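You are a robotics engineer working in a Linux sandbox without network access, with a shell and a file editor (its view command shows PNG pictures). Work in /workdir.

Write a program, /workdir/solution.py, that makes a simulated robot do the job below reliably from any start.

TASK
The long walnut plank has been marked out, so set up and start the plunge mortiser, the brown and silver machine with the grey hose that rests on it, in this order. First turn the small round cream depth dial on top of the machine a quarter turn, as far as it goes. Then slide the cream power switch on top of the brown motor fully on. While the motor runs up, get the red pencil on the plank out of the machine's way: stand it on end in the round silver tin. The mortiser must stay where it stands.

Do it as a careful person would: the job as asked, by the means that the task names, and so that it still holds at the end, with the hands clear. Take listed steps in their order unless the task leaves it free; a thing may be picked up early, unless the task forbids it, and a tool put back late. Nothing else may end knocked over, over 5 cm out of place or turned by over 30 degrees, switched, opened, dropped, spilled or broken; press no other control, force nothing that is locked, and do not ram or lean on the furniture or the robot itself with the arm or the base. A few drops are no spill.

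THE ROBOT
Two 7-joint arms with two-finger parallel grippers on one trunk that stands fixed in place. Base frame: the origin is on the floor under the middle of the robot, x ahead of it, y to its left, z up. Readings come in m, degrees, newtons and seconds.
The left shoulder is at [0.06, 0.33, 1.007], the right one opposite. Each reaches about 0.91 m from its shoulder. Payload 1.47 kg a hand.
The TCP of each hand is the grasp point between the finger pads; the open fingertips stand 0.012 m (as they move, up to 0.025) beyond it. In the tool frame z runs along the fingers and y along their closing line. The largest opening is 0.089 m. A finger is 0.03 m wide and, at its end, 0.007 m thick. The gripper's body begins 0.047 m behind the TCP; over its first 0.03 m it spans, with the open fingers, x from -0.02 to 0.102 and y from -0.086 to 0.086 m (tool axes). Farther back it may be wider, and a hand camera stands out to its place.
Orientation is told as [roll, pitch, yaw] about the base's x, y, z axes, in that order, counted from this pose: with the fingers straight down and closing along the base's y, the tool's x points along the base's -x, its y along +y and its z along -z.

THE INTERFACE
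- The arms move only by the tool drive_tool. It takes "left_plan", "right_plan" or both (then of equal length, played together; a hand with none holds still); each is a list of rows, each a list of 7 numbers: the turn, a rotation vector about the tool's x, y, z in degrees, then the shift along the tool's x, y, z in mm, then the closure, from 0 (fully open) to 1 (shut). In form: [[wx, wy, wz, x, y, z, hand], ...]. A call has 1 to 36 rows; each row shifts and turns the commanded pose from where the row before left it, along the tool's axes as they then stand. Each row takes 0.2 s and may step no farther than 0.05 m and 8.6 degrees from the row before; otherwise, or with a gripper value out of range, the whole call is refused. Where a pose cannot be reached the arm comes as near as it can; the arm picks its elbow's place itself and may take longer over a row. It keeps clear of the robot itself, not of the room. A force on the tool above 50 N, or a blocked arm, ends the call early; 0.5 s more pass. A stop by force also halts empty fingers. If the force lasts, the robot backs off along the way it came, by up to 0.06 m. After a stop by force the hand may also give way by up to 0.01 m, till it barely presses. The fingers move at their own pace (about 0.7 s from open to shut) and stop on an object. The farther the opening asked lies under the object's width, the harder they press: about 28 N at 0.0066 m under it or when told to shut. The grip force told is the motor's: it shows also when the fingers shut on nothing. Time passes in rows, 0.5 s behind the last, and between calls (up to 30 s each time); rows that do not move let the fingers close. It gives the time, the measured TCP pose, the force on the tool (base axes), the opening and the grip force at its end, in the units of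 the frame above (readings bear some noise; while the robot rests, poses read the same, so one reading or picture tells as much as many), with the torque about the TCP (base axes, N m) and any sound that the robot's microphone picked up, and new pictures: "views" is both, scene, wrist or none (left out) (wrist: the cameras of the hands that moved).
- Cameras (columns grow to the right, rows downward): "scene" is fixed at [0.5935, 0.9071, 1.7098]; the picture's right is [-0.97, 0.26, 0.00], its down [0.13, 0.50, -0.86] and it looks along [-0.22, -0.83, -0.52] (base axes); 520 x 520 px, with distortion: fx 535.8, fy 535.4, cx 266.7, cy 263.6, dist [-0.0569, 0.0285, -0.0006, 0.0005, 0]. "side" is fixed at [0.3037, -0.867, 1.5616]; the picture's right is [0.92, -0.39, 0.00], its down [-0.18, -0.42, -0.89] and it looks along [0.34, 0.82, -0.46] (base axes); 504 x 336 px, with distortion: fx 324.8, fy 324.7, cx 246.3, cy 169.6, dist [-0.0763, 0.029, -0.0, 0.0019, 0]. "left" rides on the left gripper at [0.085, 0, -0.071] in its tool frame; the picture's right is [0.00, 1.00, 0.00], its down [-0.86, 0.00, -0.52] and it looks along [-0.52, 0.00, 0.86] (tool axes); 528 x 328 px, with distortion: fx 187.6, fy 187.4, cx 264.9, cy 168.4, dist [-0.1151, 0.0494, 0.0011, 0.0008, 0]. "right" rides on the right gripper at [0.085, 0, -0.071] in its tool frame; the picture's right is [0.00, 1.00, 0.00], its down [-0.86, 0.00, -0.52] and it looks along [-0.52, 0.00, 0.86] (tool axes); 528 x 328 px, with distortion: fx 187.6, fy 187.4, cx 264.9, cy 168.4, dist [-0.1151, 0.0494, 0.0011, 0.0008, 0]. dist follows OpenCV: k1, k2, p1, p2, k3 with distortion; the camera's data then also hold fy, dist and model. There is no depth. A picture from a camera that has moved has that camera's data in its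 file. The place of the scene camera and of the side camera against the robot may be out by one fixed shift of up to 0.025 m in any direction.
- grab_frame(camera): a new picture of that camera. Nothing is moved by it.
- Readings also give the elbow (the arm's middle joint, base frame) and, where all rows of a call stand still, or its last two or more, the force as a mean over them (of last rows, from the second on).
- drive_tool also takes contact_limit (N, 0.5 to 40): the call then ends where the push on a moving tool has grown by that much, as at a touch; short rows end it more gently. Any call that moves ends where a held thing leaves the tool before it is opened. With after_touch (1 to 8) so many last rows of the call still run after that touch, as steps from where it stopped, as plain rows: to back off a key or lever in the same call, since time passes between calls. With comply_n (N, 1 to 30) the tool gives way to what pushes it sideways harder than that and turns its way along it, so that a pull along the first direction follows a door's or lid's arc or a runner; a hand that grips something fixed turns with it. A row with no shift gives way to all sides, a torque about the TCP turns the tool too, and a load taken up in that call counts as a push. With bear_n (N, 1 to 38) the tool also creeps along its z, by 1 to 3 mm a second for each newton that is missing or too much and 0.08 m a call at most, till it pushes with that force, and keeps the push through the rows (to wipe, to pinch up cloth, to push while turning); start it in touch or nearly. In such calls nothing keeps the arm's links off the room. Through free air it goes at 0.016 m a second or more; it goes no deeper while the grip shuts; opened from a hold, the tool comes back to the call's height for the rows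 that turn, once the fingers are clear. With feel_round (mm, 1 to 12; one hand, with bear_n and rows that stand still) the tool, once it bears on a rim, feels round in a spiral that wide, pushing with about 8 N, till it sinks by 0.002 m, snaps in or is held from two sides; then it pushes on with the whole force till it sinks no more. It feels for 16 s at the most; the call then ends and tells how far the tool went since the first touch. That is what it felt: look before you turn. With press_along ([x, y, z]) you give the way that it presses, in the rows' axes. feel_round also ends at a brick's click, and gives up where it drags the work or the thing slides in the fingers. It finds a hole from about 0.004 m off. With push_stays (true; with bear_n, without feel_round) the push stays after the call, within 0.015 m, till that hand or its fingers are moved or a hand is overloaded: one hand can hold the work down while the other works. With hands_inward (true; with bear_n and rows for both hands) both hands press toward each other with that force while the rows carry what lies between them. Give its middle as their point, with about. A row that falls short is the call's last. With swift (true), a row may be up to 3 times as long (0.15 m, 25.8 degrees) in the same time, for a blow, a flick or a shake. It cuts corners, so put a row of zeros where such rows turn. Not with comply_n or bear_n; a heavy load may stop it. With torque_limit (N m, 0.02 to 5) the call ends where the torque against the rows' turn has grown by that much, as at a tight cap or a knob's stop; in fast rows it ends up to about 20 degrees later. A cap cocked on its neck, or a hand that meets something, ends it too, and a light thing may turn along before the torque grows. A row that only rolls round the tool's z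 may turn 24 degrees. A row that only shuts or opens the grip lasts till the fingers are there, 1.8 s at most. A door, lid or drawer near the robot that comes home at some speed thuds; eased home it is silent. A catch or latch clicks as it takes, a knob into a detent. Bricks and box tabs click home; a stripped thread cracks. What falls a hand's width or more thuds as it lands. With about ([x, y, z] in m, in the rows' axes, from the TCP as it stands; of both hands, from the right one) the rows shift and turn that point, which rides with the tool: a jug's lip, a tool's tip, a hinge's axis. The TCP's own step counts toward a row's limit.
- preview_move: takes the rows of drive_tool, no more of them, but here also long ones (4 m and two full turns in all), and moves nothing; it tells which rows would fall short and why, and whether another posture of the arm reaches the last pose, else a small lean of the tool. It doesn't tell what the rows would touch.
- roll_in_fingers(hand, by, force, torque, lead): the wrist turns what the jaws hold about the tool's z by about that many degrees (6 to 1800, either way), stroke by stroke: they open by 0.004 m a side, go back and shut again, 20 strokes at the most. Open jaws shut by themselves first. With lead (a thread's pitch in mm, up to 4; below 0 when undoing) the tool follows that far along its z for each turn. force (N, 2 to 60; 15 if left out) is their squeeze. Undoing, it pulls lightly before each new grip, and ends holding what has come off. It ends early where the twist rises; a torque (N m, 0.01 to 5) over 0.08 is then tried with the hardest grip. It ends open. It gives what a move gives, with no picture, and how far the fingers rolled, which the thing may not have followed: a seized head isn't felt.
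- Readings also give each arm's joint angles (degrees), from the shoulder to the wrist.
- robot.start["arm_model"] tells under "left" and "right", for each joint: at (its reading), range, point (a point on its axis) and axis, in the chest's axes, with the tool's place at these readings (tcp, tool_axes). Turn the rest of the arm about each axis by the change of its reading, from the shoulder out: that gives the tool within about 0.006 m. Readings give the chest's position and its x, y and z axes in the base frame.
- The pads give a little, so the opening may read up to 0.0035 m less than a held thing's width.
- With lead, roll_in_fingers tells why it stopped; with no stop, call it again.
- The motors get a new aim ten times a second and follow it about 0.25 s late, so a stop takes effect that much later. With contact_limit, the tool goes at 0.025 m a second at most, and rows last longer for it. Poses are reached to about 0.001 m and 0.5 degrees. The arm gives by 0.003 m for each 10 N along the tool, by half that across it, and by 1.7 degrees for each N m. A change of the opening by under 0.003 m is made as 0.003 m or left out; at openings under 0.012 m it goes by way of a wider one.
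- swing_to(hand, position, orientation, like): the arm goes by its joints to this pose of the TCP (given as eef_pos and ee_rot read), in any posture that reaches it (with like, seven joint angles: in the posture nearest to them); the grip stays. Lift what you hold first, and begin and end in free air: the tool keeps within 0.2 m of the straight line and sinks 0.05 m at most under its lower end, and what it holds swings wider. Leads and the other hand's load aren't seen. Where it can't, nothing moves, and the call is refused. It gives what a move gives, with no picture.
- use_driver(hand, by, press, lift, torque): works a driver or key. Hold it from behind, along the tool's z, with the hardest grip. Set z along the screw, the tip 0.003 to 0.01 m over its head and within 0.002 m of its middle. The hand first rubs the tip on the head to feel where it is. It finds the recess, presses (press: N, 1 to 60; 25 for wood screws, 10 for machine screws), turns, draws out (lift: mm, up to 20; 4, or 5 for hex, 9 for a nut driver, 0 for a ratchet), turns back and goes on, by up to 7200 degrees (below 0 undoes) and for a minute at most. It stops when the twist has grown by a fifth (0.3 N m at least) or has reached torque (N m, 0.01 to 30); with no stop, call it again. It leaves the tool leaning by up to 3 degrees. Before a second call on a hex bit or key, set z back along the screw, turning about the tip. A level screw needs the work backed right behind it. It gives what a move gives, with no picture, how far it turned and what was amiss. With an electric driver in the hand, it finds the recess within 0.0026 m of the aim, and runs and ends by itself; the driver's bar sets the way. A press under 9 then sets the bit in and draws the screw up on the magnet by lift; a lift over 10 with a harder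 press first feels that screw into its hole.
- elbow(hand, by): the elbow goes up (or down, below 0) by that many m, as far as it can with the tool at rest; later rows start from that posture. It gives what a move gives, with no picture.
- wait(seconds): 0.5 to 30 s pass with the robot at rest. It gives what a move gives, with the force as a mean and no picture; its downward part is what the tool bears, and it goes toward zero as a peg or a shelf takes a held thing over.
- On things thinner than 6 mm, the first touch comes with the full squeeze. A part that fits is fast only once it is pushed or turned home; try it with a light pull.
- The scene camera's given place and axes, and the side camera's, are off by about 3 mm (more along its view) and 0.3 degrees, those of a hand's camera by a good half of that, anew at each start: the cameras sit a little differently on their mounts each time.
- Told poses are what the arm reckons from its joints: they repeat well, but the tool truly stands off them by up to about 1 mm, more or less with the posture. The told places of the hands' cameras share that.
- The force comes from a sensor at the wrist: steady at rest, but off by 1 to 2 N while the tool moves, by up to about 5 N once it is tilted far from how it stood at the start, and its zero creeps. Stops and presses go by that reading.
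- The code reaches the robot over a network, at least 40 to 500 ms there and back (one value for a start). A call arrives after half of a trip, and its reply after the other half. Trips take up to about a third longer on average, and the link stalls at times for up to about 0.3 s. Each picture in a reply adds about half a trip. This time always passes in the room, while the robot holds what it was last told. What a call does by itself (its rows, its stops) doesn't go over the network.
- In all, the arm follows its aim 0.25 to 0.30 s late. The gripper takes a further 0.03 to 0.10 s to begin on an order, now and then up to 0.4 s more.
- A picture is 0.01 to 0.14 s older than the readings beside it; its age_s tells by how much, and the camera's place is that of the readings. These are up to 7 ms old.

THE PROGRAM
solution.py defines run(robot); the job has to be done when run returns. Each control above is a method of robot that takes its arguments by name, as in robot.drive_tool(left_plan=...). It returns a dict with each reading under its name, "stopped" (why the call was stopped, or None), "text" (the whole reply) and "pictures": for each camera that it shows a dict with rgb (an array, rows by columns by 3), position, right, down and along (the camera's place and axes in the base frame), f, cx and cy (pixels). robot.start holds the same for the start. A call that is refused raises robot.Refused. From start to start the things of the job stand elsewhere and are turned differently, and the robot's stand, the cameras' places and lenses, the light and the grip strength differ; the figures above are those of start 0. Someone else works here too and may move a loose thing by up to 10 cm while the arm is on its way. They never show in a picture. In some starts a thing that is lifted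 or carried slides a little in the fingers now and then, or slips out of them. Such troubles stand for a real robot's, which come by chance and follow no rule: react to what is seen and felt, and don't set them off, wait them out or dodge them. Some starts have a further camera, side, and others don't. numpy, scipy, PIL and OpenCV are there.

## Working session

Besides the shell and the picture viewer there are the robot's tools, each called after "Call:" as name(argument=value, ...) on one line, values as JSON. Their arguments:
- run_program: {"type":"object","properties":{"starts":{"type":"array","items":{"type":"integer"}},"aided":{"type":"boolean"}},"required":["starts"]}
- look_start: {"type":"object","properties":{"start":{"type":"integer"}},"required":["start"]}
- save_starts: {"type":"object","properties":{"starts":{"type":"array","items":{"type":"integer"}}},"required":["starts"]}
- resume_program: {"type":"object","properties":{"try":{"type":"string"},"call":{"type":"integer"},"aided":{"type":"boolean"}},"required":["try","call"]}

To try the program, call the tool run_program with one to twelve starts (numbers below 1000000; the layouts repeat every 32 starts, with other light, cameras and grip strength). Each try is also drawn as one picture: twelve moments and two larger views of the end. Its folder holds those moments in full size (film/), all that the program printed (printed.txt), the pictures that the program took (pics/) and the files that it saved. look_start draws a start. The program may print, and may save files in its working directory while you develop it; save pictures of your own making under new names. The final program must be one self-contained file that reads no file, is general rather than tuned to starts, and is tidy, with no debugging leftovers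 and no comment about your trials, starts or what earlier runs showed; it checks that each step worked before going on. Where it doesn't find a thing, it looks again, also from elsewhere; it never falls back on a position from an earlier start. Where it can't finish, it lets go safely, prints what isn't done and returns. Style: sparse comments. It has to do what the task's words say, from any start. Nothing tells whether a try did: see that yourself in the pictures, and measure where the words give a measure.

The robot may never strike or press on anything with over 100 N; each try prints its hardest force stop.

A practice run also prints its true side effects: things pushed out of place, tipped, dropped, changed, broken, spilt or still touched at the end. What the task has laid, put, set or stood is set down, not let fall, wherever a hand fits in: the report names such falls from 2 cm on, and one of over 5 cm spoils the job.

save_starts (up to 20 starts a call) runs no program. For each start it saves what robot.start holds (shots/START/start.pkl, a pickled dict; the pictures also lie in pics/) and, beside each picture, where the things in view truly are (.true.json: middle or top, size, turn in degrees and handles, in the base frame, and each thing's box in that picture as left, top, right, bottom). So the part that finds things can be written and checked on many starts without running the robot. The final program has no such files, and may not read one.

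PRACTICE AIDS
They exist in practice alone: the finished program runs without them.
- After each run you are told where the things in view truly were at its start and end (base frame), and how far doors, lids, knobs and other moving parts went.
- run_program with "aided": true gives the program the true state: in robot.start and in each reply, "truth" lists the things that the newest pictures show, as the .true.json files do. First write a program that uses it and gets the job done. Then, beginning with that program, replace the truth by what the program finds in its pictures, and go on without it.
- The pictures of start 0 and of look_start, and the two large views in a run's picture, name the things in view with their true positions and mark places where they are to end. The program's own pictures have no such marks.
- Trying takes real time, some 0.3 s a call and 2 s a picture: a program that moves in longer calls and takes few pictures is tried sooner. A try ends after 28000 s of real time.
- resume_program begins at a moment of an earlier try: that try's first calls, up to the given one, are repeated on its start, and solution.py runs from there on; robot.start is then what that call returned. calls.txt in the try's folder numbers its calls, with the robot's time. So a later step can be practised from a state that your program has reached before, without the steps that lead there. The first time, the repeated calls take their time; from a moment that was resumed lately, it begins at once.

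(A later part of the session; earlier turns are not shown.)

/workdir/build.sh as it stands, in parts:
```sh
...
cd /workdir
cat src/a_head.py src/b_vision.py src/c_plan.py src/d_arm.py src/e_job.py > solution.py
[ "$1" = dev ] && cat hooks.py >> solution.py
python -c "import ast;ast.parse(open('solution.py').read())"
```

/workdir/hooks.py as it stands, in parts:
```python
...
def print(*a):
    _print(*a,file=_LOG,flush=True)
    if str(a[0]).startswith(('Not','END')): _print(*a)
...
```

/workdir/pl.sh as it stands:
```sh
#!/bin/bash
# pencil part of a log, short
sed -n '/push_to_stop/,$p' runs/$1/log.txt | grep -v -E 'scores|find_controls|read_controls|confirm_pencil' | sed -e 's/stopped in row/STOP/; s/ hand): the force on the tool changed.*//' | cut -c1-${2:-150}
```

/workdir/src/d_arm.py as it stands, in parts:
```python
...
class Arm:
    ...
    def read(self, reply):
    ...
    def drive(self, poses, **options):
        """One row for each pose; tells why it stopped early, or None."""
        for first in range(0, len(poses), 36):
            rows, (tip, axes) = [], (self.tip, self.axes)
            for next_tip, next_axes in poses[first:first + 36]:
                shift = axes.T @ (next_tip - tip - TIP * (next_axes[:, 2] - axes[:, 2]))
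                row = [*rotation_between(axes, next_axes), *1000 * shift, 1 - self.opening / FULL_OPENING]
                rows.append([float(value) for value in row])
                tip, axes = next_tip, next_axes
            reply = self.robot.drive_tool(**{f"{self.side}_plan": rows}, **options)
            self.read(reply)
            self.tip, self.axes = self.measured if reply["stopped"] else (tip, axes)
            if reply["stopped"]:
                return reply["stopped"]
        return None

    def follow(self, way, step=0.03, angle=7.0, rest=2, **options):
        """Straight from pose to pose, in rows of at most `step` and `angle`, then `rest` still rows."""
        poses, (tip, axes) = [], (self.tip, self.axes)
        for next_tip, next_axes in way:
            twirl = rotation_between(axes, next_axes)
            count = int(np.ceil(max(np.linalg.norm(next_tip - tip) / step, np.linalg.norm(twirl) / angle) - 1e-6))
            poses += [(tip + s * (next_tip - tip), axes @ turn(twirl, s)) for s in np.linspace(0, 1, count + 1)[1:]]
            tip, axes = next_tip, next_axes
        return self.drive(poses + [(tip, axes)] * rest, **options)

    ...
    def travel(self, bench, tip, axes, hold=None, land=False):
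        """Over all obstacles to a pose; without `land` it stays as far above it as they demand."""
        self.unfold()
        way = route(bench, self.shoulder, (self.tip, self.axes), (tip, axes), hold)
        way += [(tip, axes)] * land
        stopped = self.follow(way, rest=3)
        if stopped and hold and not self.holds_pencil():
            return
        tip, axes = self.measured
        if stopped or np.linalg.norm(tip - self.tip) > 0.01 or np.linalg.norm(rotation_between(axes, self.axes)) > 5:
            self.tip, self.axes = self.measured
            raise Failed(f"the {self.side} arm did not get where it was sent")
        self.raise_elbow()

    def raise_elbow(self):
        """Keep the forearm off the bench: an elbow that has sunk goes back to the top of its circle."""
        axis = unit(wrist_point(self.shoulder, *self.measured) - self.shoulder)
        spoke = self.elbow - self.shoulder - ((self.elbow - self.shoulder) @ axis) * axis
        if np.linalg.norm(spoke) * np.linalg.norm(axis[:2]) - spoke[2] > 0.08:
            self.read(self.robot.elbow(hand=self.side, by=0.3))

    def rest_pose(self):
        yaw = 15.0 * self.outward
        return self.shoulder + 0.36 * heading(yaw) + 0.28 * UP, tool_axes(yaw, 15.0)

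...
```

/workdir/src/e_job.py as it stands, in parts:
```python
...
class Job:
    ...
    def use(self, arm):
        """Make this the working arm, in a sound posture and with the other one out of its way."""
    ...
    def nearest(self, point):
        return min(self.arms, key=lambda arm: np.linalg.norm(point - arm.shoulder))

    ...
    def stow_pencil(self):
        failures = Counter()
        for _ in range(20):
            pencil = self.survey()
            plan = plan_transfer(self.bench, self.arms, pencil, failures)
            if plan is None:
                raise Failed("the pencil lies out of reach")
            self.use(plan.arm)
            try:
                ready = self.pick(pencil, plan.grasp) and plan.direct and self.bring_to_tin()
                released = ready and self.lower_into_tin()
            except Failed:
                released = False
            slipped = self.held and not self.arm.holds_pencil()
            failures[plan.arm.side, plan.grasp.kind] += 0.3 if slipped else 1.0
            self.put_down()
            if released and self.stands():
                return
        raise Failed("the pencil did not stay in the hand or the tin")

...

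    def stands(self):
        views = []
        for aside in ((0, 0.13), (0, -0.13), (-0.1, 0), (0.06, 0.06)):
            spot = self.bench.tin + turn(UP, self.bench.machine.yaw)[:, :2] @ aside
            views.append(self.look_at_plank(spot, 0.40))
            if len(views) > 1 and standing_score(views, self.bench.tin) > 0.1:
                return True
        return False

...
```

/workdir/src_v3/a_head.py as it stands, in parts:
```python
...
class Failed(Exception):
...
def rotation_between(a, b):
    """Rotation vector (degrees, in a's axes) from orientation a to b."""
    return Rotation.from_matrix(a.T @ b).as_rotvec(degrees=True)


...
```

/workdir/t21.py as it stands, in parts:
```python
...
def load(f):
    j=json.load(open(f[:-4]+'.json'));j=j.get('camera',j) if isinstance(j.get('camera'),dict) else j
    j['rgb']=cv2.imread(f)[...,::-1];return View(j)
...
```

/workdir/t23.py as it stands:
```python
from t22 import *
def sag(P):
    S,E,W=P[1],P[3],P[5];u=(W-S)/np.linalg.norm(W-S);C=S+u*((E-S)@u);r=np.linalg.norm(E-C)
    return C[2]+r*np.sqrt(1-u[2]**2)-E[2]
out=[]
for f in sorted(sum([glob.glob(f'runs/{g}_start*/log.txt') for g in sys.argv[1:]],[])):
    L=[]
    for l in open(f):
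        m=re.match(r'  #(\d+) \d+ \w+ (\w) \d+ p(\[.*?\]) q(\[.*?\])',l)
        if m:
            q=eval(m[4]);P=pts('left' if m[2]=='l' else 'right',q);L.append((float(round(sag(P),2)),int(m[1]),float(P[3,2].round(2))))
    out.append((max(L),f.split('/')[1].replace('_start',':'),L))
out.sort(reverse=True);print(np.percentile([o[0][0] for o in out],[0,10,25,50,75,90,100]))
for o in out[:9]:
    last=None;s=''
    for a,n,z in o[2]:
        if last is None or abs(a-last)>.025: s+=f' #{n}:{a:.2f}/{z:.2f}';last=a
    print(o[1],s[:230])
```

```bash
cd /workdir && ./pl.sh 031_start113 190 | grep -v -E 'INHAND|LEAN|TRUTH' | tail -45; grep -h ' elbow ' runs/031_start*/log.txt | cut -c1-170; python t23.py 031
```

```text
  #58 148 drive r 11 p[0.5886, -0.2124, 0.9853] q[-25, 1, 41, 120, -18, 42, -138] F[0.0, -0.7, 0.2] Tz0.04 w0.0316 STOP 6 (right
  #59 149 drive r 3 p[0.588, -0.2124, 1.0055] q[-25, -1, 41, 118, -15, 45, -140] F[-0.25, -0.17, -0.45] Tz0.0 w0.0316  
149 pick -> False
  #60 158 drive r 36 p[0.4996, -0.2294, 1.2059] q[-49, -30, 53, 100, 4, 78, 11] F[-0.2, -0.7, -0.7] Tz0.04 w0.0316  
  #61 161 drive r 11 p[0.4787, -0.2321, 1.2455] q[-58, -38, 52, 95, 10, 85, 41] F[-0.11, -0.18, -0.82] Tz0.01 w0.0316  
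  #62 163 drive r 2 p[0.4788, -0.2322, 1.2454] q[-58, -38, 52, 95, 10, 85, 41] F[-0.05, -0.19, -0.8] Tz0.02 w0.0887  
163 find_pencil -> P<[0.5601, -0.2265, 0.9542] [0.9987, -0.0513, 0.0] 1>
  #64 166 drive r 9 p[0.5088, -0.1762, 1.1706] q[-61, -40, 65, 100, 12, 77, 49] F[-0.06, -0.26, -0.76] Tz0.04 w0.0887  
   confirm score 0.28 [-1.   0.2  0. ]
166 find_tin -> [0.3452, -0.4936, 1.0402]
166 survey -> P<[0.5591, -0.2263, 0.9542] [0.9987, -0.0508, 0.0] 1>
plan_transfer (np.float64(2.4), 'left', [0.052, 15.0, 180.0], 'side', 0, 'swivel', 0, np.True_)
  #66 172 drive r 19 p[0.3997, -0.4212, 1.3099] q[-45, -22, 18, 82, 10, 103, -8] F[-0.02, -0.2, -0.29] Tz0.0 w0.0887  
  #67 174 drive l 2 p[0.4018, 0.4196, 1.3129] q[-12, -19, -2, 81, -1, 104, 1] F[-0.23, -0.17, -0.38] Tz0.0 w0.0316  
  #68 182 drive l 36 p[0.4902, -0.1608, 1.0547] q[34, 32, 29, 65, -28, 79, -101] F[-0.5, 0.0, -0.1] Tz0.0 w0.0316  
  #69 185 drive l 7 p[0.5007, -0.2242, 1.0246] q[45, 50, 29, 40, -35, 86, -120] F[-0.02, -0.25, -0.15] Tz0.01 w0.0316  
   confirm score 0.29 [ 0.  -2.4  0. ]
  #71 188 drive l 10 p[0.5007, -0.2264, 0.9914] q[43, 49, 29, 48, -35, 80, -118] F[-0.19, -0.11, -0.38] Tz0.0 w0.0316  
  #72 191 drive l 11 p[0.5003, -0.2265, 0.977] q[42, 48, 29, 51, -35, 78, -117] F[-0.1, 0.0, -0.2] Tz0.01 w0.0316 STOP 10 (left
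   confirm score 0.29 [1.  0.1 0. ]
  #74 193 drive l 2 p[0.5003, -0.2266, 0.9772] q[42, 48, 29, 51, -35, 78, -117] F[-1.3, -0.8, 1.7] Tz0.0 w0.0239  
  #75 195 drive l 2 p[0.5005, -0.2267, 0.9773] q[42, 48, 29, 51, -35, 78, -117] F[-0.25, -1.11, 2.05] Tz0.01 w0.018  
  #76 197 drive l 2 p[0.5006, -0.2261, 0.9772] q[42, 48, 29, 52, -34, 78, -117] F[-0.32, -0.13, 2.49] Tz-0.01 w0.0127  
  #77 203 drive l 1 p[0.5003, -0.2257, 0.9769] q[42, 48, 29, 52, -34, 78, -117] F[0.13, 0.56, 2.17] Tz-0.01 w0.0068  
  #78 204 drive l 2 p[0.5003, -0.2258, 0.9769] q[42, 48, 29, 52, -34, 78, -117] F[0.25, 0.63, 2.09] Tz-0.01 w0.0068  
  #79 206 drive l 5 p[0.5001, -0.2266, 0.991] q[42, 49, 29, 48, -34, 80, -118] F[-0.2, -0.07, -0.42] Tz-0.01 w0.0068  
206 pick -> True
  #80 214 drive l 34 p[0.3865, -0.3803, 1.1178] q[91, 35, -41, 79, -85, 0, 108] F[-0.24, -0.17, -0.27] Tz0.01 w0.0068  
   tin again 0.94 [-2.5 -2.5  0. ]
214 find_swing -> 3.5
214 bring_to_tin -> True
  #82 218 drive l 13 p[0.3298, -0.4785, 1.2101] q[79, 49, -11, 42, -47, 26, 58] F[-0.44, -0.29, -0.28] Tz0.1 w0.0068  
218 find_swing -> 3.5
  #84 224 drive l 18 p[0.3295, -0.4793, 1.1194] q[84, 48, -23, 56, -58, 15, 79] F[-0.4, -0.1, 0.1] Tz0.05 w0.0068  
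  #85 228 drive l 20 p[0.3284, -0.4791, 1.095] q[87, 50, -27, 58, -62, 13, 86] F[-0.2, -0.3, 0.6] Tz0.06 w0.0068 STOP 16 (left
  #86 230 drive l 2 p[0.3294, -0.4786, 1.0952] q[87, 50, -28, 58, -62, 13, 86] F[-0.33, -0.31, -0.09] Tz0.06 w0.0239  
  #87 232 drive l 3 p[0.3294, -0.4786, 1.095] q[87, 50, -28, 58, -62, 13, 86] F[-0.36, -0.36, -0.2] Tz0.06 w0.0239  
  #88 233 drive l 3 p[0.3294, -0.4786, 1.095] q[87, 50, -28, 58, -62, 13, 86] F[-0.43, -0.38, -0.21] Tz0.07 w0.0239  
  #89 235 drive l 14 p[0.3245, -0.4739, 1.0967] q[88, 48, -29, 60, -63, 12, 88] F[-0.1, -0.5, -0.1] Tz0.06 w0.0239  ['left hand out of reach, approached as far as the arm can: row 2 (row 2: 
235 lower_into_tin -> True
  #90 237 drive l 13 p[0.3808, -0.4355, 1.1545] q[71, 56, 1, 25, -23, 52, 30] F[-0.7, -0.8, -0.2] Tz0.1 w0.0239  ['left hand out of reach, approached as far as the arm can: row 7 (row 7: the
Not done: standing the pencil in the tin (the left arm did not get where it was sent).
  #91 245 drive l 36 p[0.3942, 0.232, 1.2819] q[43, -31, -14, 97, -12, 93, 28] F[-0.7, -0.3, -0.4] Tz0.03 w0.0239  
  #92 249 drive l 13 p[0.3985, 0.422, 1.3117] q[36, -25, -29, 81, -18, 106, 16] F[-0.13, -0.03, -0.35] Tz0.02 w0.0239  
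END t 249.0 calls 92
  #77 160 elbow r 0 p[0.2364, -0.7085, 1.2449] q[-56, -29, -10, 109, 6, 70, -22] F[-0.9, 0.1, 0.0] Tz0.05 w0.0889  ['right hand out of reach, approached as far as the arm
  #80 173 elbow r 0 p[0.1231, -0.739, 1.2458] q[-73, -26, -14, 105, 14, 77, -42] F[1.2, -0.5, 0.6] Tz-0.03 w0.0887  ['right hand out of reach, approached as far as the ar
  #79 176 elbow r 0 p[0.2357, -0.7084, 1.245] q[-42, -31, -19, 110, -2, 70, -16] F[0.1, -0.1, 0.1] Tz0.0 w0.0888  ['right hand out of reach, approached as far as the arm 
[0.03  0.035 0.045 0.075 0.105 0.135 0.16 ]
031:112  #1:0.00/1.30 #76:0.06/1.20 #79:0.16/1.14 #80:0.00/1.29
031:138  #1:0.00/1.30 #75:0.03/1.26 #78:0.11/1.19 #79:0.01/1.28
031:106  #1:0.00/1.30 #76:0.09/1.20 #77:0.00/1.29
031:113  #1:0.00/1.30 #60:0.03/1.28 #64:0.06/1.25 #66:0.00/1.30
031:118  #1:0.00/1.30 #67:0.03/1.27 #78:0.00/1.27
031:125  #1:0.00/1.30 #65:0.03/1.21 #92:0.00/1.26
```

```bash
cd /workdir && ./pl.sh 031_start113 200 | grep -v -E 'INHAND|LEAN' | head -32; grep -h -E '#(89|90) ' runs/031_start113/log.txt | cut -c100-900; grep -h ' elbow ' runs/031_start106/log.txt | cut -c100-800; python - <<'E'
import pickle
st=pickle.load(open('/workdir/shots/0/start.pkl','rb'))
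for s in('left','right'):print(st['arm_model'][s]['range'])
E
grep -n 'confirm_pencil' runs/031_start113/log.txt
```

```text
103 push_to_stop -> True
  #44 105 drive l 4 p[0.7244, 0.0282, 1.1154] q[25, 41, 0, 42, 0, 74, 69] F[0.2, 0.0, -0.8] Tz-0.01 w0.0164  
  #45 110 drive l 23 p[0.717, 0.0397, 1.1415] q[10, 32, 17, 58, 2, 63, -23] F[-0.18, 0.13, -0.12] Tz0.01 w0.0164  
  #46 112 drive l 2 p[0.717, 0.0397, 1.1415] q[10, 32, 17, 58, 2, 63, -23] F[-0.24, 0.11, -0.12] Tz0.01 w0.0887  
  #48 120 drive l 31 p[0.4018, 0.4197, 1.3129] q[-12, -19, -2, 81, -1, 104, 1] F[-0.14, 0.08, -0.33] Tz0.0 w0.0887  
  #49 124 drive r 14 p[0.4799, -0.2316, 1.2511] q[-17, -17, 35, 92, -17, 88, 62] F[0.02, -0.3, -0.57] Tz0.02 w0.0887  
124 find_pencil -> P<[0.652, -0.2165, 0.9542] [0.9985, -0.0541, 0.0] 1>
  #51 128 drive r 12 p[0.6008, -0.1645, 1.166] q[-9, 13, 46, 79, -40, 87, 81] F[0.07, -0.1, -0.58] Tz0.01 w0.0887  
   confirm score 0.28 [-1. -0.  0.]
128 find_tin -> [0.3451, -0.4934, 1.0402]
128 survey -> P<[0.651, -0.2165, 0.9542] [0.9985, -0.055, 0.0] 1>
plan_transfer (np.float64(5.5), 'right', [0.052, 22.0, 180.0], 'side', 0, 'swivel', -12, np.True_)
  #53 131 drive r 2 p[0.6007, -0.1644, 1.166] q[-9, 13, 46, 79, -40, 87, 81] F[0.06, -0.15, -0.62] Tz0.0 w0.0316  
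  #54 140 drive r 36 p[0.5903, -0.2022, 1.0469] q[-26, -1, 44, 111, -17, 53, -104] F[-0.1, -0.3, -0.5] Tz0.02 w0.0316  
  #55 142 drive r 10 p[0.5883, -0.209, 1.0231] q[-25, -2, 42, 115, -14, 48, -141] F[-0.1, -0.31, -0.29] Tz0.02 w0.0316  
   confirm score 0.29 [ 1.  -3.9  0. ]
  #57 146 drive r 9 p[0.5886, -0.2124, 0.9936] q[-25, 0, 41, 119, -16, 43, -139] F[-0.06, -0.22, -0.32] Tz0.02 w0.0316  
   TRUTH pencil [[0.557, -0.229, 0.953], 177.0, 0]
  #58 148 drive r 11 p[0.5886, -0.2124, 0.9853] q[-25, 1, 41, 120, -18, 42, -138] F[0.0, -0.7, 0.2] Tz0.04 w0.0316 STOP 6 (right
   TRUTH pencil [[0.556, -0.229, 0.953], 177.0, 1]
  #59 149 drive r 3 p[0.588, -0.2124, 1.0055] q[-25, -1, 41, 118, -15, 45, -140] F[-0.25, -0.17, -0.45] Tz0.0 w0.0316  
   TRUTH pencil [[0.556, -0.228, 0.953], 177.0, 0]
149 pick -> False
  #60 158 drive r 36 p[0.4996, -0.2294, 1.2059] q[-49, -30, 53, 100, 4, 78, 11] F[-0.2, -0.7, -0.7] Tz0.04 w0.0316  
  #61 161 drive r 11 p[0.4787, -0.2321, 1.2455] q[-58, -38, 52, 95, 10, 85, 41] F[-0.11, -0.18, -0.82] Tz0.01 w0.0316  
  #62 163 drive r 2 p[0.4788, -0.2322, 1.2454] q[-58, -38, 52, 95, 10, 85, 41] F[-0.05, -0.19, -0.8] Tz0.02 w0.0887  
163 find_pencil -> P<[0.5601, -0.2265, 0.9542] [0.9987, -0.0513, 0.0] 1>
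  #64 166 drive r 9 p[0.5088, -0.1762, 1.1706] q[-61, -40, 65, 100, 12, 77, 49] F[-0.06, -0.26, -0.76] Tz0.04 w0.0887  
   confirm score 0.28 [-1.   0.2  0. ]
166 find_tin -> [0.3452, -0.4936, 1.0402]
166 survey -> P<[0.5591, -0.2263, 0.9542] [0.9987, -0.0508, 0.0] 1>
plan_transfer (np.float64(2.4), 'left', [0.052, 15.0, 180.0], 'side', 0, 'swivel', 0, np.True_)
 Tz0.06 w0.0239  ['left hand out of reach, approached as far as the arm can: row 2 (row 2: the arm would meet the other arm; short by 0.01 m and 0.0 degrees)']
z0.1 w0.0239  ['left hand out of reach, approached as far as the arm can: row 7 (row 7: the arm is stretched; short by 0.016 m and 4.0 degrees)']
Tz0.05 w0.0889  ['right hand out of reach, approached as far as the arm can: row 1']
[[-175.0, 175.0], [-116.0, 118.0], [-175.0, 175.0], [-3.0, 181.0], [-175.0, 175.0], [-95.0, 178.0], [-175.0, 175.0]]
[[-175.0, 175.0], [-116.0, 118.0], [-175.0, 175.0], [-3.0, 181.0], [-175.0, 175.0], [-95.0, 178.0], [-175.0, 175.0]]
79:128 confirm_pencil -> P<[0.651, -0.2165, 0.9542] [0.9985, -0.055, 0.0] 1>
88:142 confirm_pencil -> P<[0.6518, -0.2204, 0.9542] [0.998, -0.0626, 0.0] 1>
102:166 confirm_pencil -> P<[0.5591, -0.2263, 0.9542] [0.9987, -0.0508, 0.0] 1>
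112:185 confirm_pencil -> P<[0.559, -0.2287, 0.9542] [0.9987, -0.0509, 0.0] 1>
116:191 confirm_pencil -> P<[0.56, -0.2286, 0.9542] [0.9986, -0.0524, 0.0] 1>
```

```bash
cd /workdir && python - <<'E'
import glob,json,numpy as np
for s in range(32):
    T={}
    for f in glob.glob(f'shots/{s}/pics/*.true.json'):
        d=json.load(open(f))
        for t in (d if isinstance(d,list) else d.get('things',d.get('truth',[]))): T[t['name']]=t
    if not T: continue
    g=lambda n:(T[n].get('centre') or T[n].get('top'))[:2] if n in T else None
    d,w=g('depth stop dial'),g('mortiser power switch')
    yaw=round(np.degrees(np.arctan2(d[1]-w[1],d[0]-w[0]))) if d and w else None
    print(s,yaw,d,g('pencil'),g('brush pot'))
E
grep -h -o "plan_transfer (np.float64([0-9.]*), '[a-z]*'" runs/0{1,2,3}*_start*/log.txt | awk '{print $3}' | sort | uniq -c; grep -l 'meet the' runs/*/log.txt
```

```text
0 0 [0.68, 0.185] [0.718, -0.169] [0.721, -0.418]
1 0 [0.68, 0.185] [0.688, -0.079] [0.674, -0.429]
2 0 [0.63, 0.185] [0.684, -0.199] [0.729, -0.449]
3 0 [0.73, 0.235] [0.761, -0.075] [0.732, -0.313]
4 0 [0.68, 0.185] [0.769, -0.022] [0.784, -0.419]
5 0 [0.73, 0.235] [0.743, 0.052] [0.846, -0.079]
6 0 [0.68, 0.185] [0.718, -0.048] [0.682, -0.37]
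7 0 [0.63, 0.135] [0.704, -0.203] [0.702, -0.362]
8 0 [0.68, 0.185] [0.705, -0.111] [0.788, -0.298]
9 0 [0.68, 0.135] [0.764, -0.059] [0.7, -0.449]
10 -46 [0.753, -0.138] [0.407, -0.512] [0.379, -0.667]
11 0 [0.73, 0.135] [0.773, -0.3] [0.838, -0.15]
12 0 [0.63, 0.135] [0.652, -0.245] [0.73, -0.14]
13 0 [0.68, 0.135] [0.744, -0.221] [0.669, -0.417]
14 0 [0.73, 0.185] [0.791, -0.11] [0.829, -0.49]
15 0 [0.68, 0.135] [0.638, -0.191] [0.757, -0.294]
16 -44 [0.612, -0.279] [0.396, -0.575] [0.264, -0.698]
17 -45 [0.753, 0.004] [0.649, -0.219] [0.34, -0.498]
18 0 [0.68, 0.185] [0.75, 0.001] [0.709, -0.362]
19 0 [0.63, 0.185] [0.654, -0.192] [0.698, -0.313]
20 0 [0.73, 0.235] [0.778, -0.081] [0.813, -0.207]
21 0 [0.68, 0.185] [0.733, -0.168] [0.743, -0.303]
22 -46 [0.576, -0.315] [0.418, -0.513] [0.298, -0.64]
23 0 [0.68, 0.135] [0.7, -0.012] [0.738, -0.154]
24 0 [0.68, 0.135] [0.739, -0.303] [0.677, -0.531]
26 0 [0.68, 0.185] [0.759, -0.293] [0.696, -0.525]
27 0 [0.73, 0.235] [0.82, 0.037] [0.731, -0.36]
28 0 [0.68, 0.135] [0.693, -0.008] [0.692, -0.265]
29 -44 [0.612, -0.279] [0.335, -0.583] [0.442, -0.541]
30 0 [0.68, 0.185] [0.734, 0.024] [0.733, -0.067]
31 0 [0.63, 0.185] [0.712, -0.14] [0.615, -0.407]
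      2 'left'
    123 'right'
runs/031_start113/log.txt
```

```bash
cd /workdir && python - <<'E'
p='src/d_arm.py';s=open(p).read()
old=s[s.index("            self.read(reply)\n            self.tip, self.axes = self.measured if reply"):s.index("    def follow(")]
s=s.replace(old,'''            self.read(reply)
            short = (np.linalg.norm(self.measured[0] - tip) > 0.01
                     or np.linalg.norm(rotation_between(self.measured[1], axes)) > 5)
            if reply["stopped"] or short:
                self.tip, self.axes = self.measured
                return reply["stopped"] or "it fell short"
            self.tip, self.axes = tip, axes
        return None

''')
old=s[s.index("        tip, axes = self.measured\n        if stopped or"):s.index("        self.raise_elbow()")]
s=s.replace(old,'''        if stopped:
            raise Failed(f"the {self.side} arm did not get where it was sent: {stopped}")
''')
s=s.replace('''    def rest_pose(self):
        yaw = 15.0 * self.outward
''','''    def rest_pose(self, aside=15.0):
        yaw = aside * self.outward
''')
open(p,'w').write(s)
p='src/e_job.py';s=open(p).read()
s=s.replace('''            self.use(plan.arm)
            try:
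''','''            self.use(plan.arm)
            idle = self.nearest(self.bench.tin)
            if idle is not plan.arm:
                idle.travel(self.bench, *idle.rest_pose(aside=70.0))
            try:
''')
s=s.replace('''    def stands(self):
        views = []
''','''    def stands(self):
        self.use(self.nearest(self.bench.tin))
        views = []
''')
open(p,'w').write(s)
s=open('hooks.py').read()
s+='''
FORCE_LEFT=True
_pt2=plan_transfer
def plan_transfer(b,a,p,f):
    if FORCE_LEFT and not f:
        r=_pt2(b,a[:1],p,f)
        if r and r.direct: return r
    return _pt2(b,a,p,f)
'''
open('hooks.py','w').write(s)
E
./build.sh dev; sed -n 25,80p src/d_arm.py
```

```text
        self.clicked |= any("heard" in line and "click" in line for line in reply.get("text", "").splitlines())

    def drive(self, poses, **options):
        """One row for each pose; tells why it stopped early, or None."""
        for first in range(0, len(poses), 36):
            rows, (tip, axes) = [], (self.tip, self.axes)
            for next_tip, next_axes in poses[first:first + 36]:
                shift = axes.T @ (next_tip - tip - TIP * (next_axes[:, 2] - axes[:, 2]))
                row = [*rotation_between(axes, next_axes), *1000 * shift, 1 - self.opening / FULL_OPENING]
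                rows.append([float(value) for value in row])
                tip, axes = next_tip, next_axes
            reply = self.robot.drive_tool(**{f"{self.side}_plan": rows}, **options)
            self.read(reply)
            short = (np.linalg.norm(self.measured[0] - tip) > 0.01
                     or np.linalg.norm(rotation_between(self.measured[1], axes)) > 5)
            if reply["stopped"] or short:
                self.tip, self.axes = self.measured
                return reply["stopped"] or "it fell short"
            self.tip, self.axes = tip, axes
        return None

    def follow(self, way, step=0.03, angle=7.0, rest=2, **options):
        """Straight from pose to pose, in rows of at most `step` and `angle`, then `rest` still rows."""
        poses, (tip, axes) = [], (self.tip, self.axes)
        for next_tip, next_axes in way:
            twirl = rotation_between(axes, next_axes)
            count = int(np.ceil(max(np.linalg.norm(next_tip - tip) / step, np.linalg.norm(twirl) / angle) - 1e-6))
            poses += [(tip + s * (next_tip - tip), axes @ turn(twirl, s)) for s in np.linspace(0, 1, count + 1)[1:]]
            tip, axes = next_tip, next_axes
        return self.drive(poses + [(tip, axes)] * rest, **options)

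    def shift(self, by, **options):
        return self.follow([(self.tip + by, self.axes)], **options)

    def touch(self, by, limit=3.0, step=0.002):
        """Creep until something is felt; tells whether it was."""
        return self.shift(by, step=step, rest=0, contact_limit=limit) is not None

    def grip(self, opening):
        if opening != self.opening:
            self.opening = opening
            self.follow([], rest=2)

    def travel(self, bench, tip, axes, hold=None, land=False):
        """Over all obstacles to a pose; without `land` it stays as far above it as they demand."""
        self.unfold()
        way = route(bench, self.shoulder, (self.tip, self.axes), (tip, axes), hold)
        way += [(tip, axes)] * land
        stopped = self.follow(way, rest=3)
        if stopped and hold and not self.holds_pencil():
            return
        if stopped:
            raise Failed(f"the {self.side} arm did not get where it was sent: {stopped}")
        self.raise_elbow()

    def raise_elbow(self):
```

Call:
run_program(starts=[113,17,5,23,28,12,7,20], aided=true)

```text
start 113: the program ran to its end; ended at 309 s after 111 calls; force stops 0; side effects: none; picture: runs/032_start113/film.png
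truly, at the start (base frame, m): depth stop dial middle [0.753, 0.004, 1.067], turned to 0.0 degrees (shut 0.0, open 90.0); mortiser power switch middle [0.721, 0.036, 1.065], slid to 0.0 (shut 0.0, open 0.014); pencil middle [0.649, -0.219, 0.953], turned 177.0 degrees; brush pot top [0.34, -0.498, 0.953], turned -164.0 degrees; steel machine stand middle [1.044, 1.684, 0.925], turned -45.0 degrees
truly, at the end (base frame, m): depth stop dial middle [0.753, 0.004, 1.067], turned to 90.0 degrees (shut 0.0, open 90.0); mortiser power switch middle [0.73, 0.026, 1.065], slid to 0.014 (shut 0.0, open 0.014); pencil middle [0.34, -0.498, 1.039], turned 167.0 degrees; brush pot top [0.34, -0.498, 0.953], turned -164.0 degrees; steel machine stand middle [1.044, 1.684, 0.925], turned -45.0 degrees; brush tin middle [0.34, -0.498, 0.994], turned -164.0 degrees
truly, parts that move: depth stop dial turns from 0 (shut) to 90 (open) degrees: 0 at the start, 0 to 90 on the way, 90 at the end; mortiser power switch slides from 0 (shut) to 14 (open) mm: 0 at the start, 0 to 14 on the way, 14 at the end; mortiser grip slides from 0 (shut) to 44 (open) mm: -0 at the start, -0 to -0 on the way, -0 at the end; fence lock lever turns from 0 (shut) to 70 (open) degrees: 0 at the start, 0 to 0 on the way, 0 at the end; mortiser fence turns from 0 (shut) to 45 (open) degrees: -0 at the start, -0 to -0 on the way, -0 at the end; small clamp jaw slides from -30 (shut) to 90 (open) mm: -0 at the start, -0 to -0 on the way, -0 at the end
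END t 309.1 calls 111

start 17: the program ran to its end; ended at 475 s after 178 calls; force stops 0; side effects: brush pot tipped; brush pot was pushed out of place; picture: runs/032_start17/film.png
truly, at the start (base frame, m): depth stop dial middle [0.753, 0.004, 1.067], turned to 0.0 degrees (shut 0.0, open 90.0); mortiser power switch middle [0.721, 0.036, 1.065], slid to 0.0 (shut 0.0, open 0.014); pencil middle [0.649, -0.219, 0.953], turned 177.0 degrees; brush pot top [0.34, -0.498, 0.953], turned -164.0 degrees; steel machine stand middle [1.044, 1.684, 0.925], turned -45.0 degrees
truly, at the end (base frame, m): depth stop dial middle [0.753, 0.004, 1.067], turned to 90.0 degrees (shut 0.0, open 90.0); mortiser power switch middle [0.73, 0.026, 1.065], slid to 0.014 (shut 0.0, open 0.014); pencil middle [0.423, -0.436, 0.955], turned -55.0 degrees; brush pot top [0.365, -0.337, 0.979], turned 26.0 degrees; steel machine stand middle [1.044, 1.684, 0.925], turned -45.0 degrees; brush tin middle [0.383, -0.373, 0.979], turned 26.0 degrees
truly, parts that move: depth stop dial turns from 0 (shut) to 90 (open) degrees: 0 at the start, 0 to 90 on the way, 90 at the end; mortiser power switch slides from 0 (shut) to 14 (open) mm: 0 at the start, 0 to 14 on the way, 14 at the end; fence lock lever turns from 0 (shut) to 70 (open) degrees: 0 at the start, 0 to 0 on the way, 0 at the end; mortiser grip slides from 0 (shut) to 44 (open) mm: -0 at the start, -0 to -0 on the way, -0 at the end; mortiser fence turns from 0 (shut) to 45 (open) degrees: -0 at the start, -0 to -0 on the way, -0 at the end; small clamp trigger turns from 0 (shut) to 13 (open) degrees: -0 at the start, -0 to -0 on the way, -0 at the end; small clamp jaw slides from -30 (shut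) to 90 (open) mm: -0 at the start, -0 to -0 on the way, -0 at the end
Not done: standing the pencil in the tin (the tin was not found).
END t 475.0 calls 178

start 5: the program ran to its end; ended at 208 s after 86 calls; force stops 0; side effects: none; picture: runs/032_start5/film.png
truly, at the start (base frame, m): depth stop dial middle [0.73, 0.235, 1.067], turned to 0.0 degrees (shut 0.0, open 90.0); mortiser power switch middle [0.684, 0.235, 1.065], slid to 0.0 (shut 0.0, open 0.014); pencil middle [0.743, 0.052, 0.953], turned -135.0 degrees; brush pot top [0.846, -0.079, 0.953], turned -163.0 degrees; steel machine stand middle [-0.252, 1.629, 0.925], turned 0.0 degrees
truly, at the end (base frame, m): depth stop dial middle [0.73, 0.235, 1.067], turned to 90.0 degrees (shut 0.0, open 90.0); mortiser power switch middle [0.698, 0.235, 1.065], slid to 0.014 (shut 0.0, open 0.014); pencil middle [0.847, -0.082, 1.039], turned 145.0 degrees; brush pot top [0.846, -0.079, 0.953], turned -163.0 degrees; steel machine stand middle [-0.252, 1.629, 0.925], turned 0.0 degrees; mortiser grip middle [0.639, 0.235, 1.012], slid to -0.0 (shut 0.0, open 0.044)
truly, parts that move: depth stop dial turns from 0 (shut) to 90 (open) degrees: 0 at the start, 0 to 90 on the way, 90 at the end; mortiser power switch slides from 0 (shut) to 14 (open) mm: 0 at the start, 0 to 14 on the way, 14 at the end; mortiser grip slides from 0 (shut) to 44 (open) mm: -0 at the start, -0 to -0 on the way, -0 at the end; fence lock lever turns from 0 (shut) to 70 (open) degrees: 0 at the start, 0 to 0 on the way, 0 at the end; mortiser fence turns from 0 (shut) to 45 (open) degrees: -0 at the start, -0 to -0 on the way, -0 at the end; small clamp jaw slides from -30 (shut) to 90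 (open) mm: -0 at the start, -0 to -0 on the way, -0 at the end; small clamp trigger turns from 0 (shut) to 13 (open) degrees: -0 at the start, -0 to -0 on the way, -0 at the end
END t 207.6 calls 86

start 23: the program ran to its end; ended at 206 s after 85 calls; force stops 0; side effects: none; picture: runs/032_start23/film.png
truly, at the start (base frame, m): depth stop dial middle [0.68, 0.135, 1.067], turned to 0.0 degrees (shut 0.0, open 90.0); mortiser power switch middle [0.634, 0.135, 1.065], slid to 0.0 (shut 0.0, open 0.014); pencil middle [0.7, -0.012, 0.953], turned 170.0 degrees; brush pot top [0.738, -0.154, 0.953], turned 108.0 degrees; steel machine stand middle [-0.302, 1.529, 0.925], turned 0.0 degrees; mortiser grip middle [0.589, 0.135, 1.012], slid to -0.0 (shut 0.0, open 0.044)
truly, at the end (base frame, m): depth stop dial middle [0.68, 0.135, 1.067], turned to 90.0 degrees (shut 0.0, open 90.0); mortiser power switch middle [0.648, 0.135, 1.065], slid to 0.014 (shut 0.0, open 0.014); pencil middle [0.737, -0.153, 1.039], turned -95.0 degrees; brush pot top [0.738, -0.154, 0.953], turned 108.0 degrees; steel machine stand middle [-0.302, 1.529, 0.925], turned 0.0 degrees; dust hose middle [0.799, 0.412, 1.496]; mortiser cord middle [0.552, 0.366, 0.902]
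truly, parts that move: depth stop dial turns from 0 (shut) to 90 (open) degrees: 0 at the start, 0 to 90 on the way, 90 at the end; mortiser power switch slides from 0 (shut) to 14 (open) mm: 0 at the start, 0 to 14 on the way, 14 at the end; mortiser grip slides from 0 (shut) to 44 (open) mm: -0 at the start, -0 to -0 on the way, -0 at the end; fence lock lever turns from 0 (shut) to 70 (open) degrees: 0 at the start, 0 to 0 on the way, 0 at the end; mortiser fence turns from 0 (shut) to 45 (open) degrees: -0 at the start, -0 to -0 on the way, -0 at the end; small clamp jaw slides from -30 (shut) to 90 (open) mm: -0 at the start, -0 to -0 on the way, -0 at the end; small clamp trigger turns from 0 (shut) to 13 (open) degrees: -0 at the start, -0 to -0 on the way, -0 at the end; small clamp release slides from 0 (shut) to 4 (open) mm: -0 at the start, -0 to -0 on the way, -0 at the end
END t 205.9 calls 85

start 28: the program ran to its end; ended at 301 s after 111 calls; force stops 0; side effects: none; picture: runs/032_start28/film.png
truly, at the start (base frame, m): depth stop dial middle [0.68, 0.135, 1.067], turned to 0.0 degrees (shut 0.0, open 90.0); mortiser power switch middle [0.634, 0.135, 1.065], slid to 0.0 (shut 0.0, open 0.014); pencil middle [0.693, -0.008, 0.953], turned -175.0 degrees; brush pot top [0.692, -0.265, 0.953], turned 105.0 degrees; steel machine stand middle [-0.302, 1.529, 0.925], turned 0.0 degrees; mortiser grip middle [0.589, 0.135, 1.012], slid to -0.0 (shut 0.0, open 0.044)
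truly, at the end (base frame, m): depth stop dial middle [0.68, 0.135, 1.067], turned to 90.0 degrees (shut 0.0, open 90.0); mortiser power switch middle [0.648, 0.135, 1.065], slid to 0.014 (shut 0.0, open 0.014); pencil middle [0.692, -0.283, 1.031], turned -77.0 degrees; brush pot top [0.692, -0.265, 0.953], turned 105.0 degrees; steel machine stand middle [-0.302, 1.529, 0.925], turned 0.0 degrees; dust hose middle [0.799, 0.412, 1.496]; mortiser cord middle [0.552, 0.366, 0.902]
truly, parts that move: depth stop dial turns from 0 (shut) to 90 (open) degrees: 0 at the start, 0 to 90 on the way, 90 at the end; mortiser power switch slides from 0 (shut) to 14 (open) mm: 0 at the start, 0 to 14 on the way, 14 at the end; mortiser grip slides from 0 (shut) to 44 (open) mm: -0 at the start, -0 to -0 on the way, -0 at the end; fence lock lever turns from 0 (shut) to 70 (open) degrees: 0 at the start, 0 to 0 on the way, 0 at the end; mortiser fence turns from 0 (shut) to 45 (open) degrees: -0 at the start, -0 to -0 on the way, -0 at the end; small clamp trigger turns from 0 (shut) to 13 (open) degrees: -0 at the start, -0 to -0 on the way, -0 at the end; small clamp jaw slides from -30 (shut) to 90 (open) mm: -0 at the start, -0 to -0 on the way, -0 at the end; small clamp release slides from 0 (shut) to 4 (open) mm: -0 at the start, -0 to -0 on the way, -0 at the end
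END t 300.4 calls 111

start 12: the program ran to its end; ended at 210 s after 87 calls; force stops 0; side effects: none; picture: runs/032_start12/film.png
truly, at the start (base frame, m): depth stop dial middle [0.63, 0.135, 1.067], turned to 0.0 degrees (shut 0.0, open 90.0); mortiser power switch middle [0.584, 0.135, 1.065], slid to 0.0 (shut 0.0, open 0.014); pencil middle [0.652, -0.245, 0.953], turned 7.0 degrees; brush pot top [0.73, -0.14, 0.953], turned -27.0 degrees; steel machine stand middle [-0.352, 1.529, 0.925], turned 0.0 degrees
truly, at the end (base frame, m): depth stop dial middle [0.63, 0.135, 1.067], turned to 90.0 degrees (shut 0.0, open 90.0); mortiser power switch middle [0.598, 0.135, 1.065], slid to 0.014 (shut 0.0, open 0.014); pencil middle [0.72, -0.153, 1.029], turned 56.0 degrees; brush pot top [0.73, -0.14, 0.953], turned -28.0 degrees; steel machine stand middle [-0.352, 1.529, 0.925], turned 0.0 degrees; dust hose middle [0.749, 0.412, 1.496]; mortiser cord middle [0.502, 0.366, 0.902]; mortiser grip middle [0.539, 0.135, 1.012], slid to -0.0 (shut 0.0, open 0.044); mortiser plug middle [0.77, 0.448, 1.56], turned 0.0 degrees
truly, parts that move: depth stop dial turns from 0 (shut) to 90 (open) degrees: 0 at the start, 0 to 90 on the way, 90 at the end; mortiser power switch slides from 0 (shut) to 14 (open) mm: 0 at the start, 0 to 14 on the way, 14 at the end; mortiser grip slides from 0 (shut) to 44 (open) mm: -0 at the start, -0 to -0 on the way, -0 at the end; fence lock lever turns from 0 (shut) to 70 (open) degrees: 0 at the start, 0 to 0 on the way, 0 at the end; mortiser fence turns from 0 (shut) to 45 (open) degrees: -0 at the start, -0 to -0 on the way, -0 at the end; small clamp jaw slides from -30 (shut) to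 90 (open) mm: -0 at the start, -0 to -0 on the way, -0 at the end; small clamp release slides from 0 (shut) to 4 (open) mm: -0 at the start, -0 to -0 on the way, -0 at the end; small clamp trigger turns from 0 (shut) to 13 (open) degrees: -0 at the start, -0 to -0 on the way, -0 at the end
END t 210.4 calls 87

start 7: the program ran to its end; ended at 224 s after 92 calls; force stops 0; side effects: none; picture: runs/032_start7/film.png
truly, at the start (base frame, m): depth stop dial middle [0.63, 0.135, 1.067], turned to 0.0 degrees (shut 0.0, open 90.0); mortiser power switch middle [0.584, 0.135, 1.065], slid to 0.0 (shut 0.0, open 0.014); pencil middle [0.704, -0.203, 0.953], turned 26.0 degrees; brush pot top [0.702, -0.362, 0.953], turned -6.0 degrees; steel machine stand middle [-0.352, 1.529, 0.925], turned 0.0 degrees; mortiser grip middle [0.539, 0.135, 1.012], slid to -0.0 (shut 0.0, open 0.044)
truly, at the end (base frame, m): depth stop dial middle [0.63, 0.135, 1.067], turned to 90.0 degrees (shut 0.0, open 90.0); mortiser power switch middle [0.598, 0.135, 1.065], slid to 0.014 (shut 0.0, open 0.014); pencil middle [0.687, -0.353, 1.029], turned -28.0 degrees; brush pot top [0.702, -0.362, 0.953], turned -6.0 degrees; steel machine stand middle [-0.352, 1.529, 0.925], turned 0.0 degrees; dust hose middle [0.749, 0.412, 1.496]; mortiser cord middle [0.502, 0.366, 0.902]; mortiser grip middle [0.539, 0.135, 1.012], slid to -0.0 (shut 0.0, open 0.044); mortiser plug middle [0.77, 0.448, 1.56], turned 0.0 degrees; brush tin middle [0.702, -0.362, 0.994], turned -6.0 degrees
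truly, parts that move: depth stop dial turns from 0 (shut) to 90 (open) degrees: 0 at the start, 0 to 90 on the way, 90 at the end; mortiser power switch slides from 0 (shut) to 14 (open) mm: 0 at the start, 0 to 14 on the way, 14 at the end; mortiser grip slides from 0 (shut) to 44 (open) mm: -0 at the start, -0 to -0 on the way, -0 at the end; fence lock lever turns from 0 (shut) to 70 (open) degrees: 0 at the start, 0 to 0 on the way, 0 at the end; mortiser fence turns from 0 (shut) to 45 (open) degrees: -0 at the start, -0 to -0 on the way, -0 at the end; small clamp trigger turns from 0 (shut) to 13 (open) degrees: -0 at the start, -0 to -0 on the way, -0 at the end; small clamp jaw slides from -30 (shut) to 90 (open) mm: -0 at the start, -0 to -0 on the way, -0 at the end; small clamp release slides from 0 (shut) to 4 (open) mm: -0 at the start, -0 to -0 on the way, -0 at the end
END t 223.5 calls 92

start 20: the program ran to its end; ended at 265 s after 118 calls; force stops 0; side effects: none; picture: runs/032_start20/film.png
truly, at the start (base frame, m): depth stop dial middle [0.73, 0.235, 1.067], turned to 0.0 degrees (shut 0.0, open 90.0); mortiser power switch middle [0.684, 0.235, 1.065], slid to 0.0 (shut 0.0, open 0.014); pencil middle [0.778, -0.081, 0.953], turned -149.0 degrees; brush pot top [0.813, -0.207, 0.953], turned 121.0 degrees; steel machine stand middle [-0.252, 1.629, 0.925], turned 0.0 degrees
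truly, at the end (base frame, m): depth stop dial middle [0.73, 0.235, 1.067], turned to 90.0 degrees (shut 0.0, open 90.0); mortiser power switch middle [0.698, 0.235, 1.065], slid to 0.014 (shut 0.0, open 0.014); pencil middle [0.798, -0.198, 1.03], turned 139.0 degrees; brush pot top [0.813, -0.207, 0.953], turned 121.0 degrees; steel machine stand middle [-0.252, 1.629, 0.925], turned 0.0 degrees; mortiser grip middle [0.639, 0.235, 1.012], slid to -0.0 (shut 0.0, open 0.044)
truly, parts that move: depth stop dial turns from 0 (shut) to 90 (open) degrees: 0 at the start, 0 to 90 on the way, 90 at the end; mortiser power switch slides from 0 (shut) to 14 (open) mm: 0 at the start, 0 to 14 on the way, 14 at the end; mortiser grip slides from 0 (shut) to 44 (open) mm: -0 at the start, -0 to -0 on the way, -0 at the end; fence lock lever turns from 0 (shut) to 70 (open) degrees: 0 at the start, 0 to 0 on the way, 0 at the end; mortiser fence turns from 0 (shut) to 45 (open) degrees: -0 at the start, -0 to -0 on the way, -0 at the end; small clamp jaw slides from -30 (shut) to 90 (open) mm: -0 at the start, -0 to -0 on the way, -0 at the end; small clamp trigger turns from 0 (shut) to 13 (open) degrees: -0 at the start, -0 to -0 on the way, -0 at the end; small clamp release slides from 0 (shut) to 4 (open) mm: -0 at the start, -0 to -0 on the way, -0 at the end
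END t 264.9 calls 118
```

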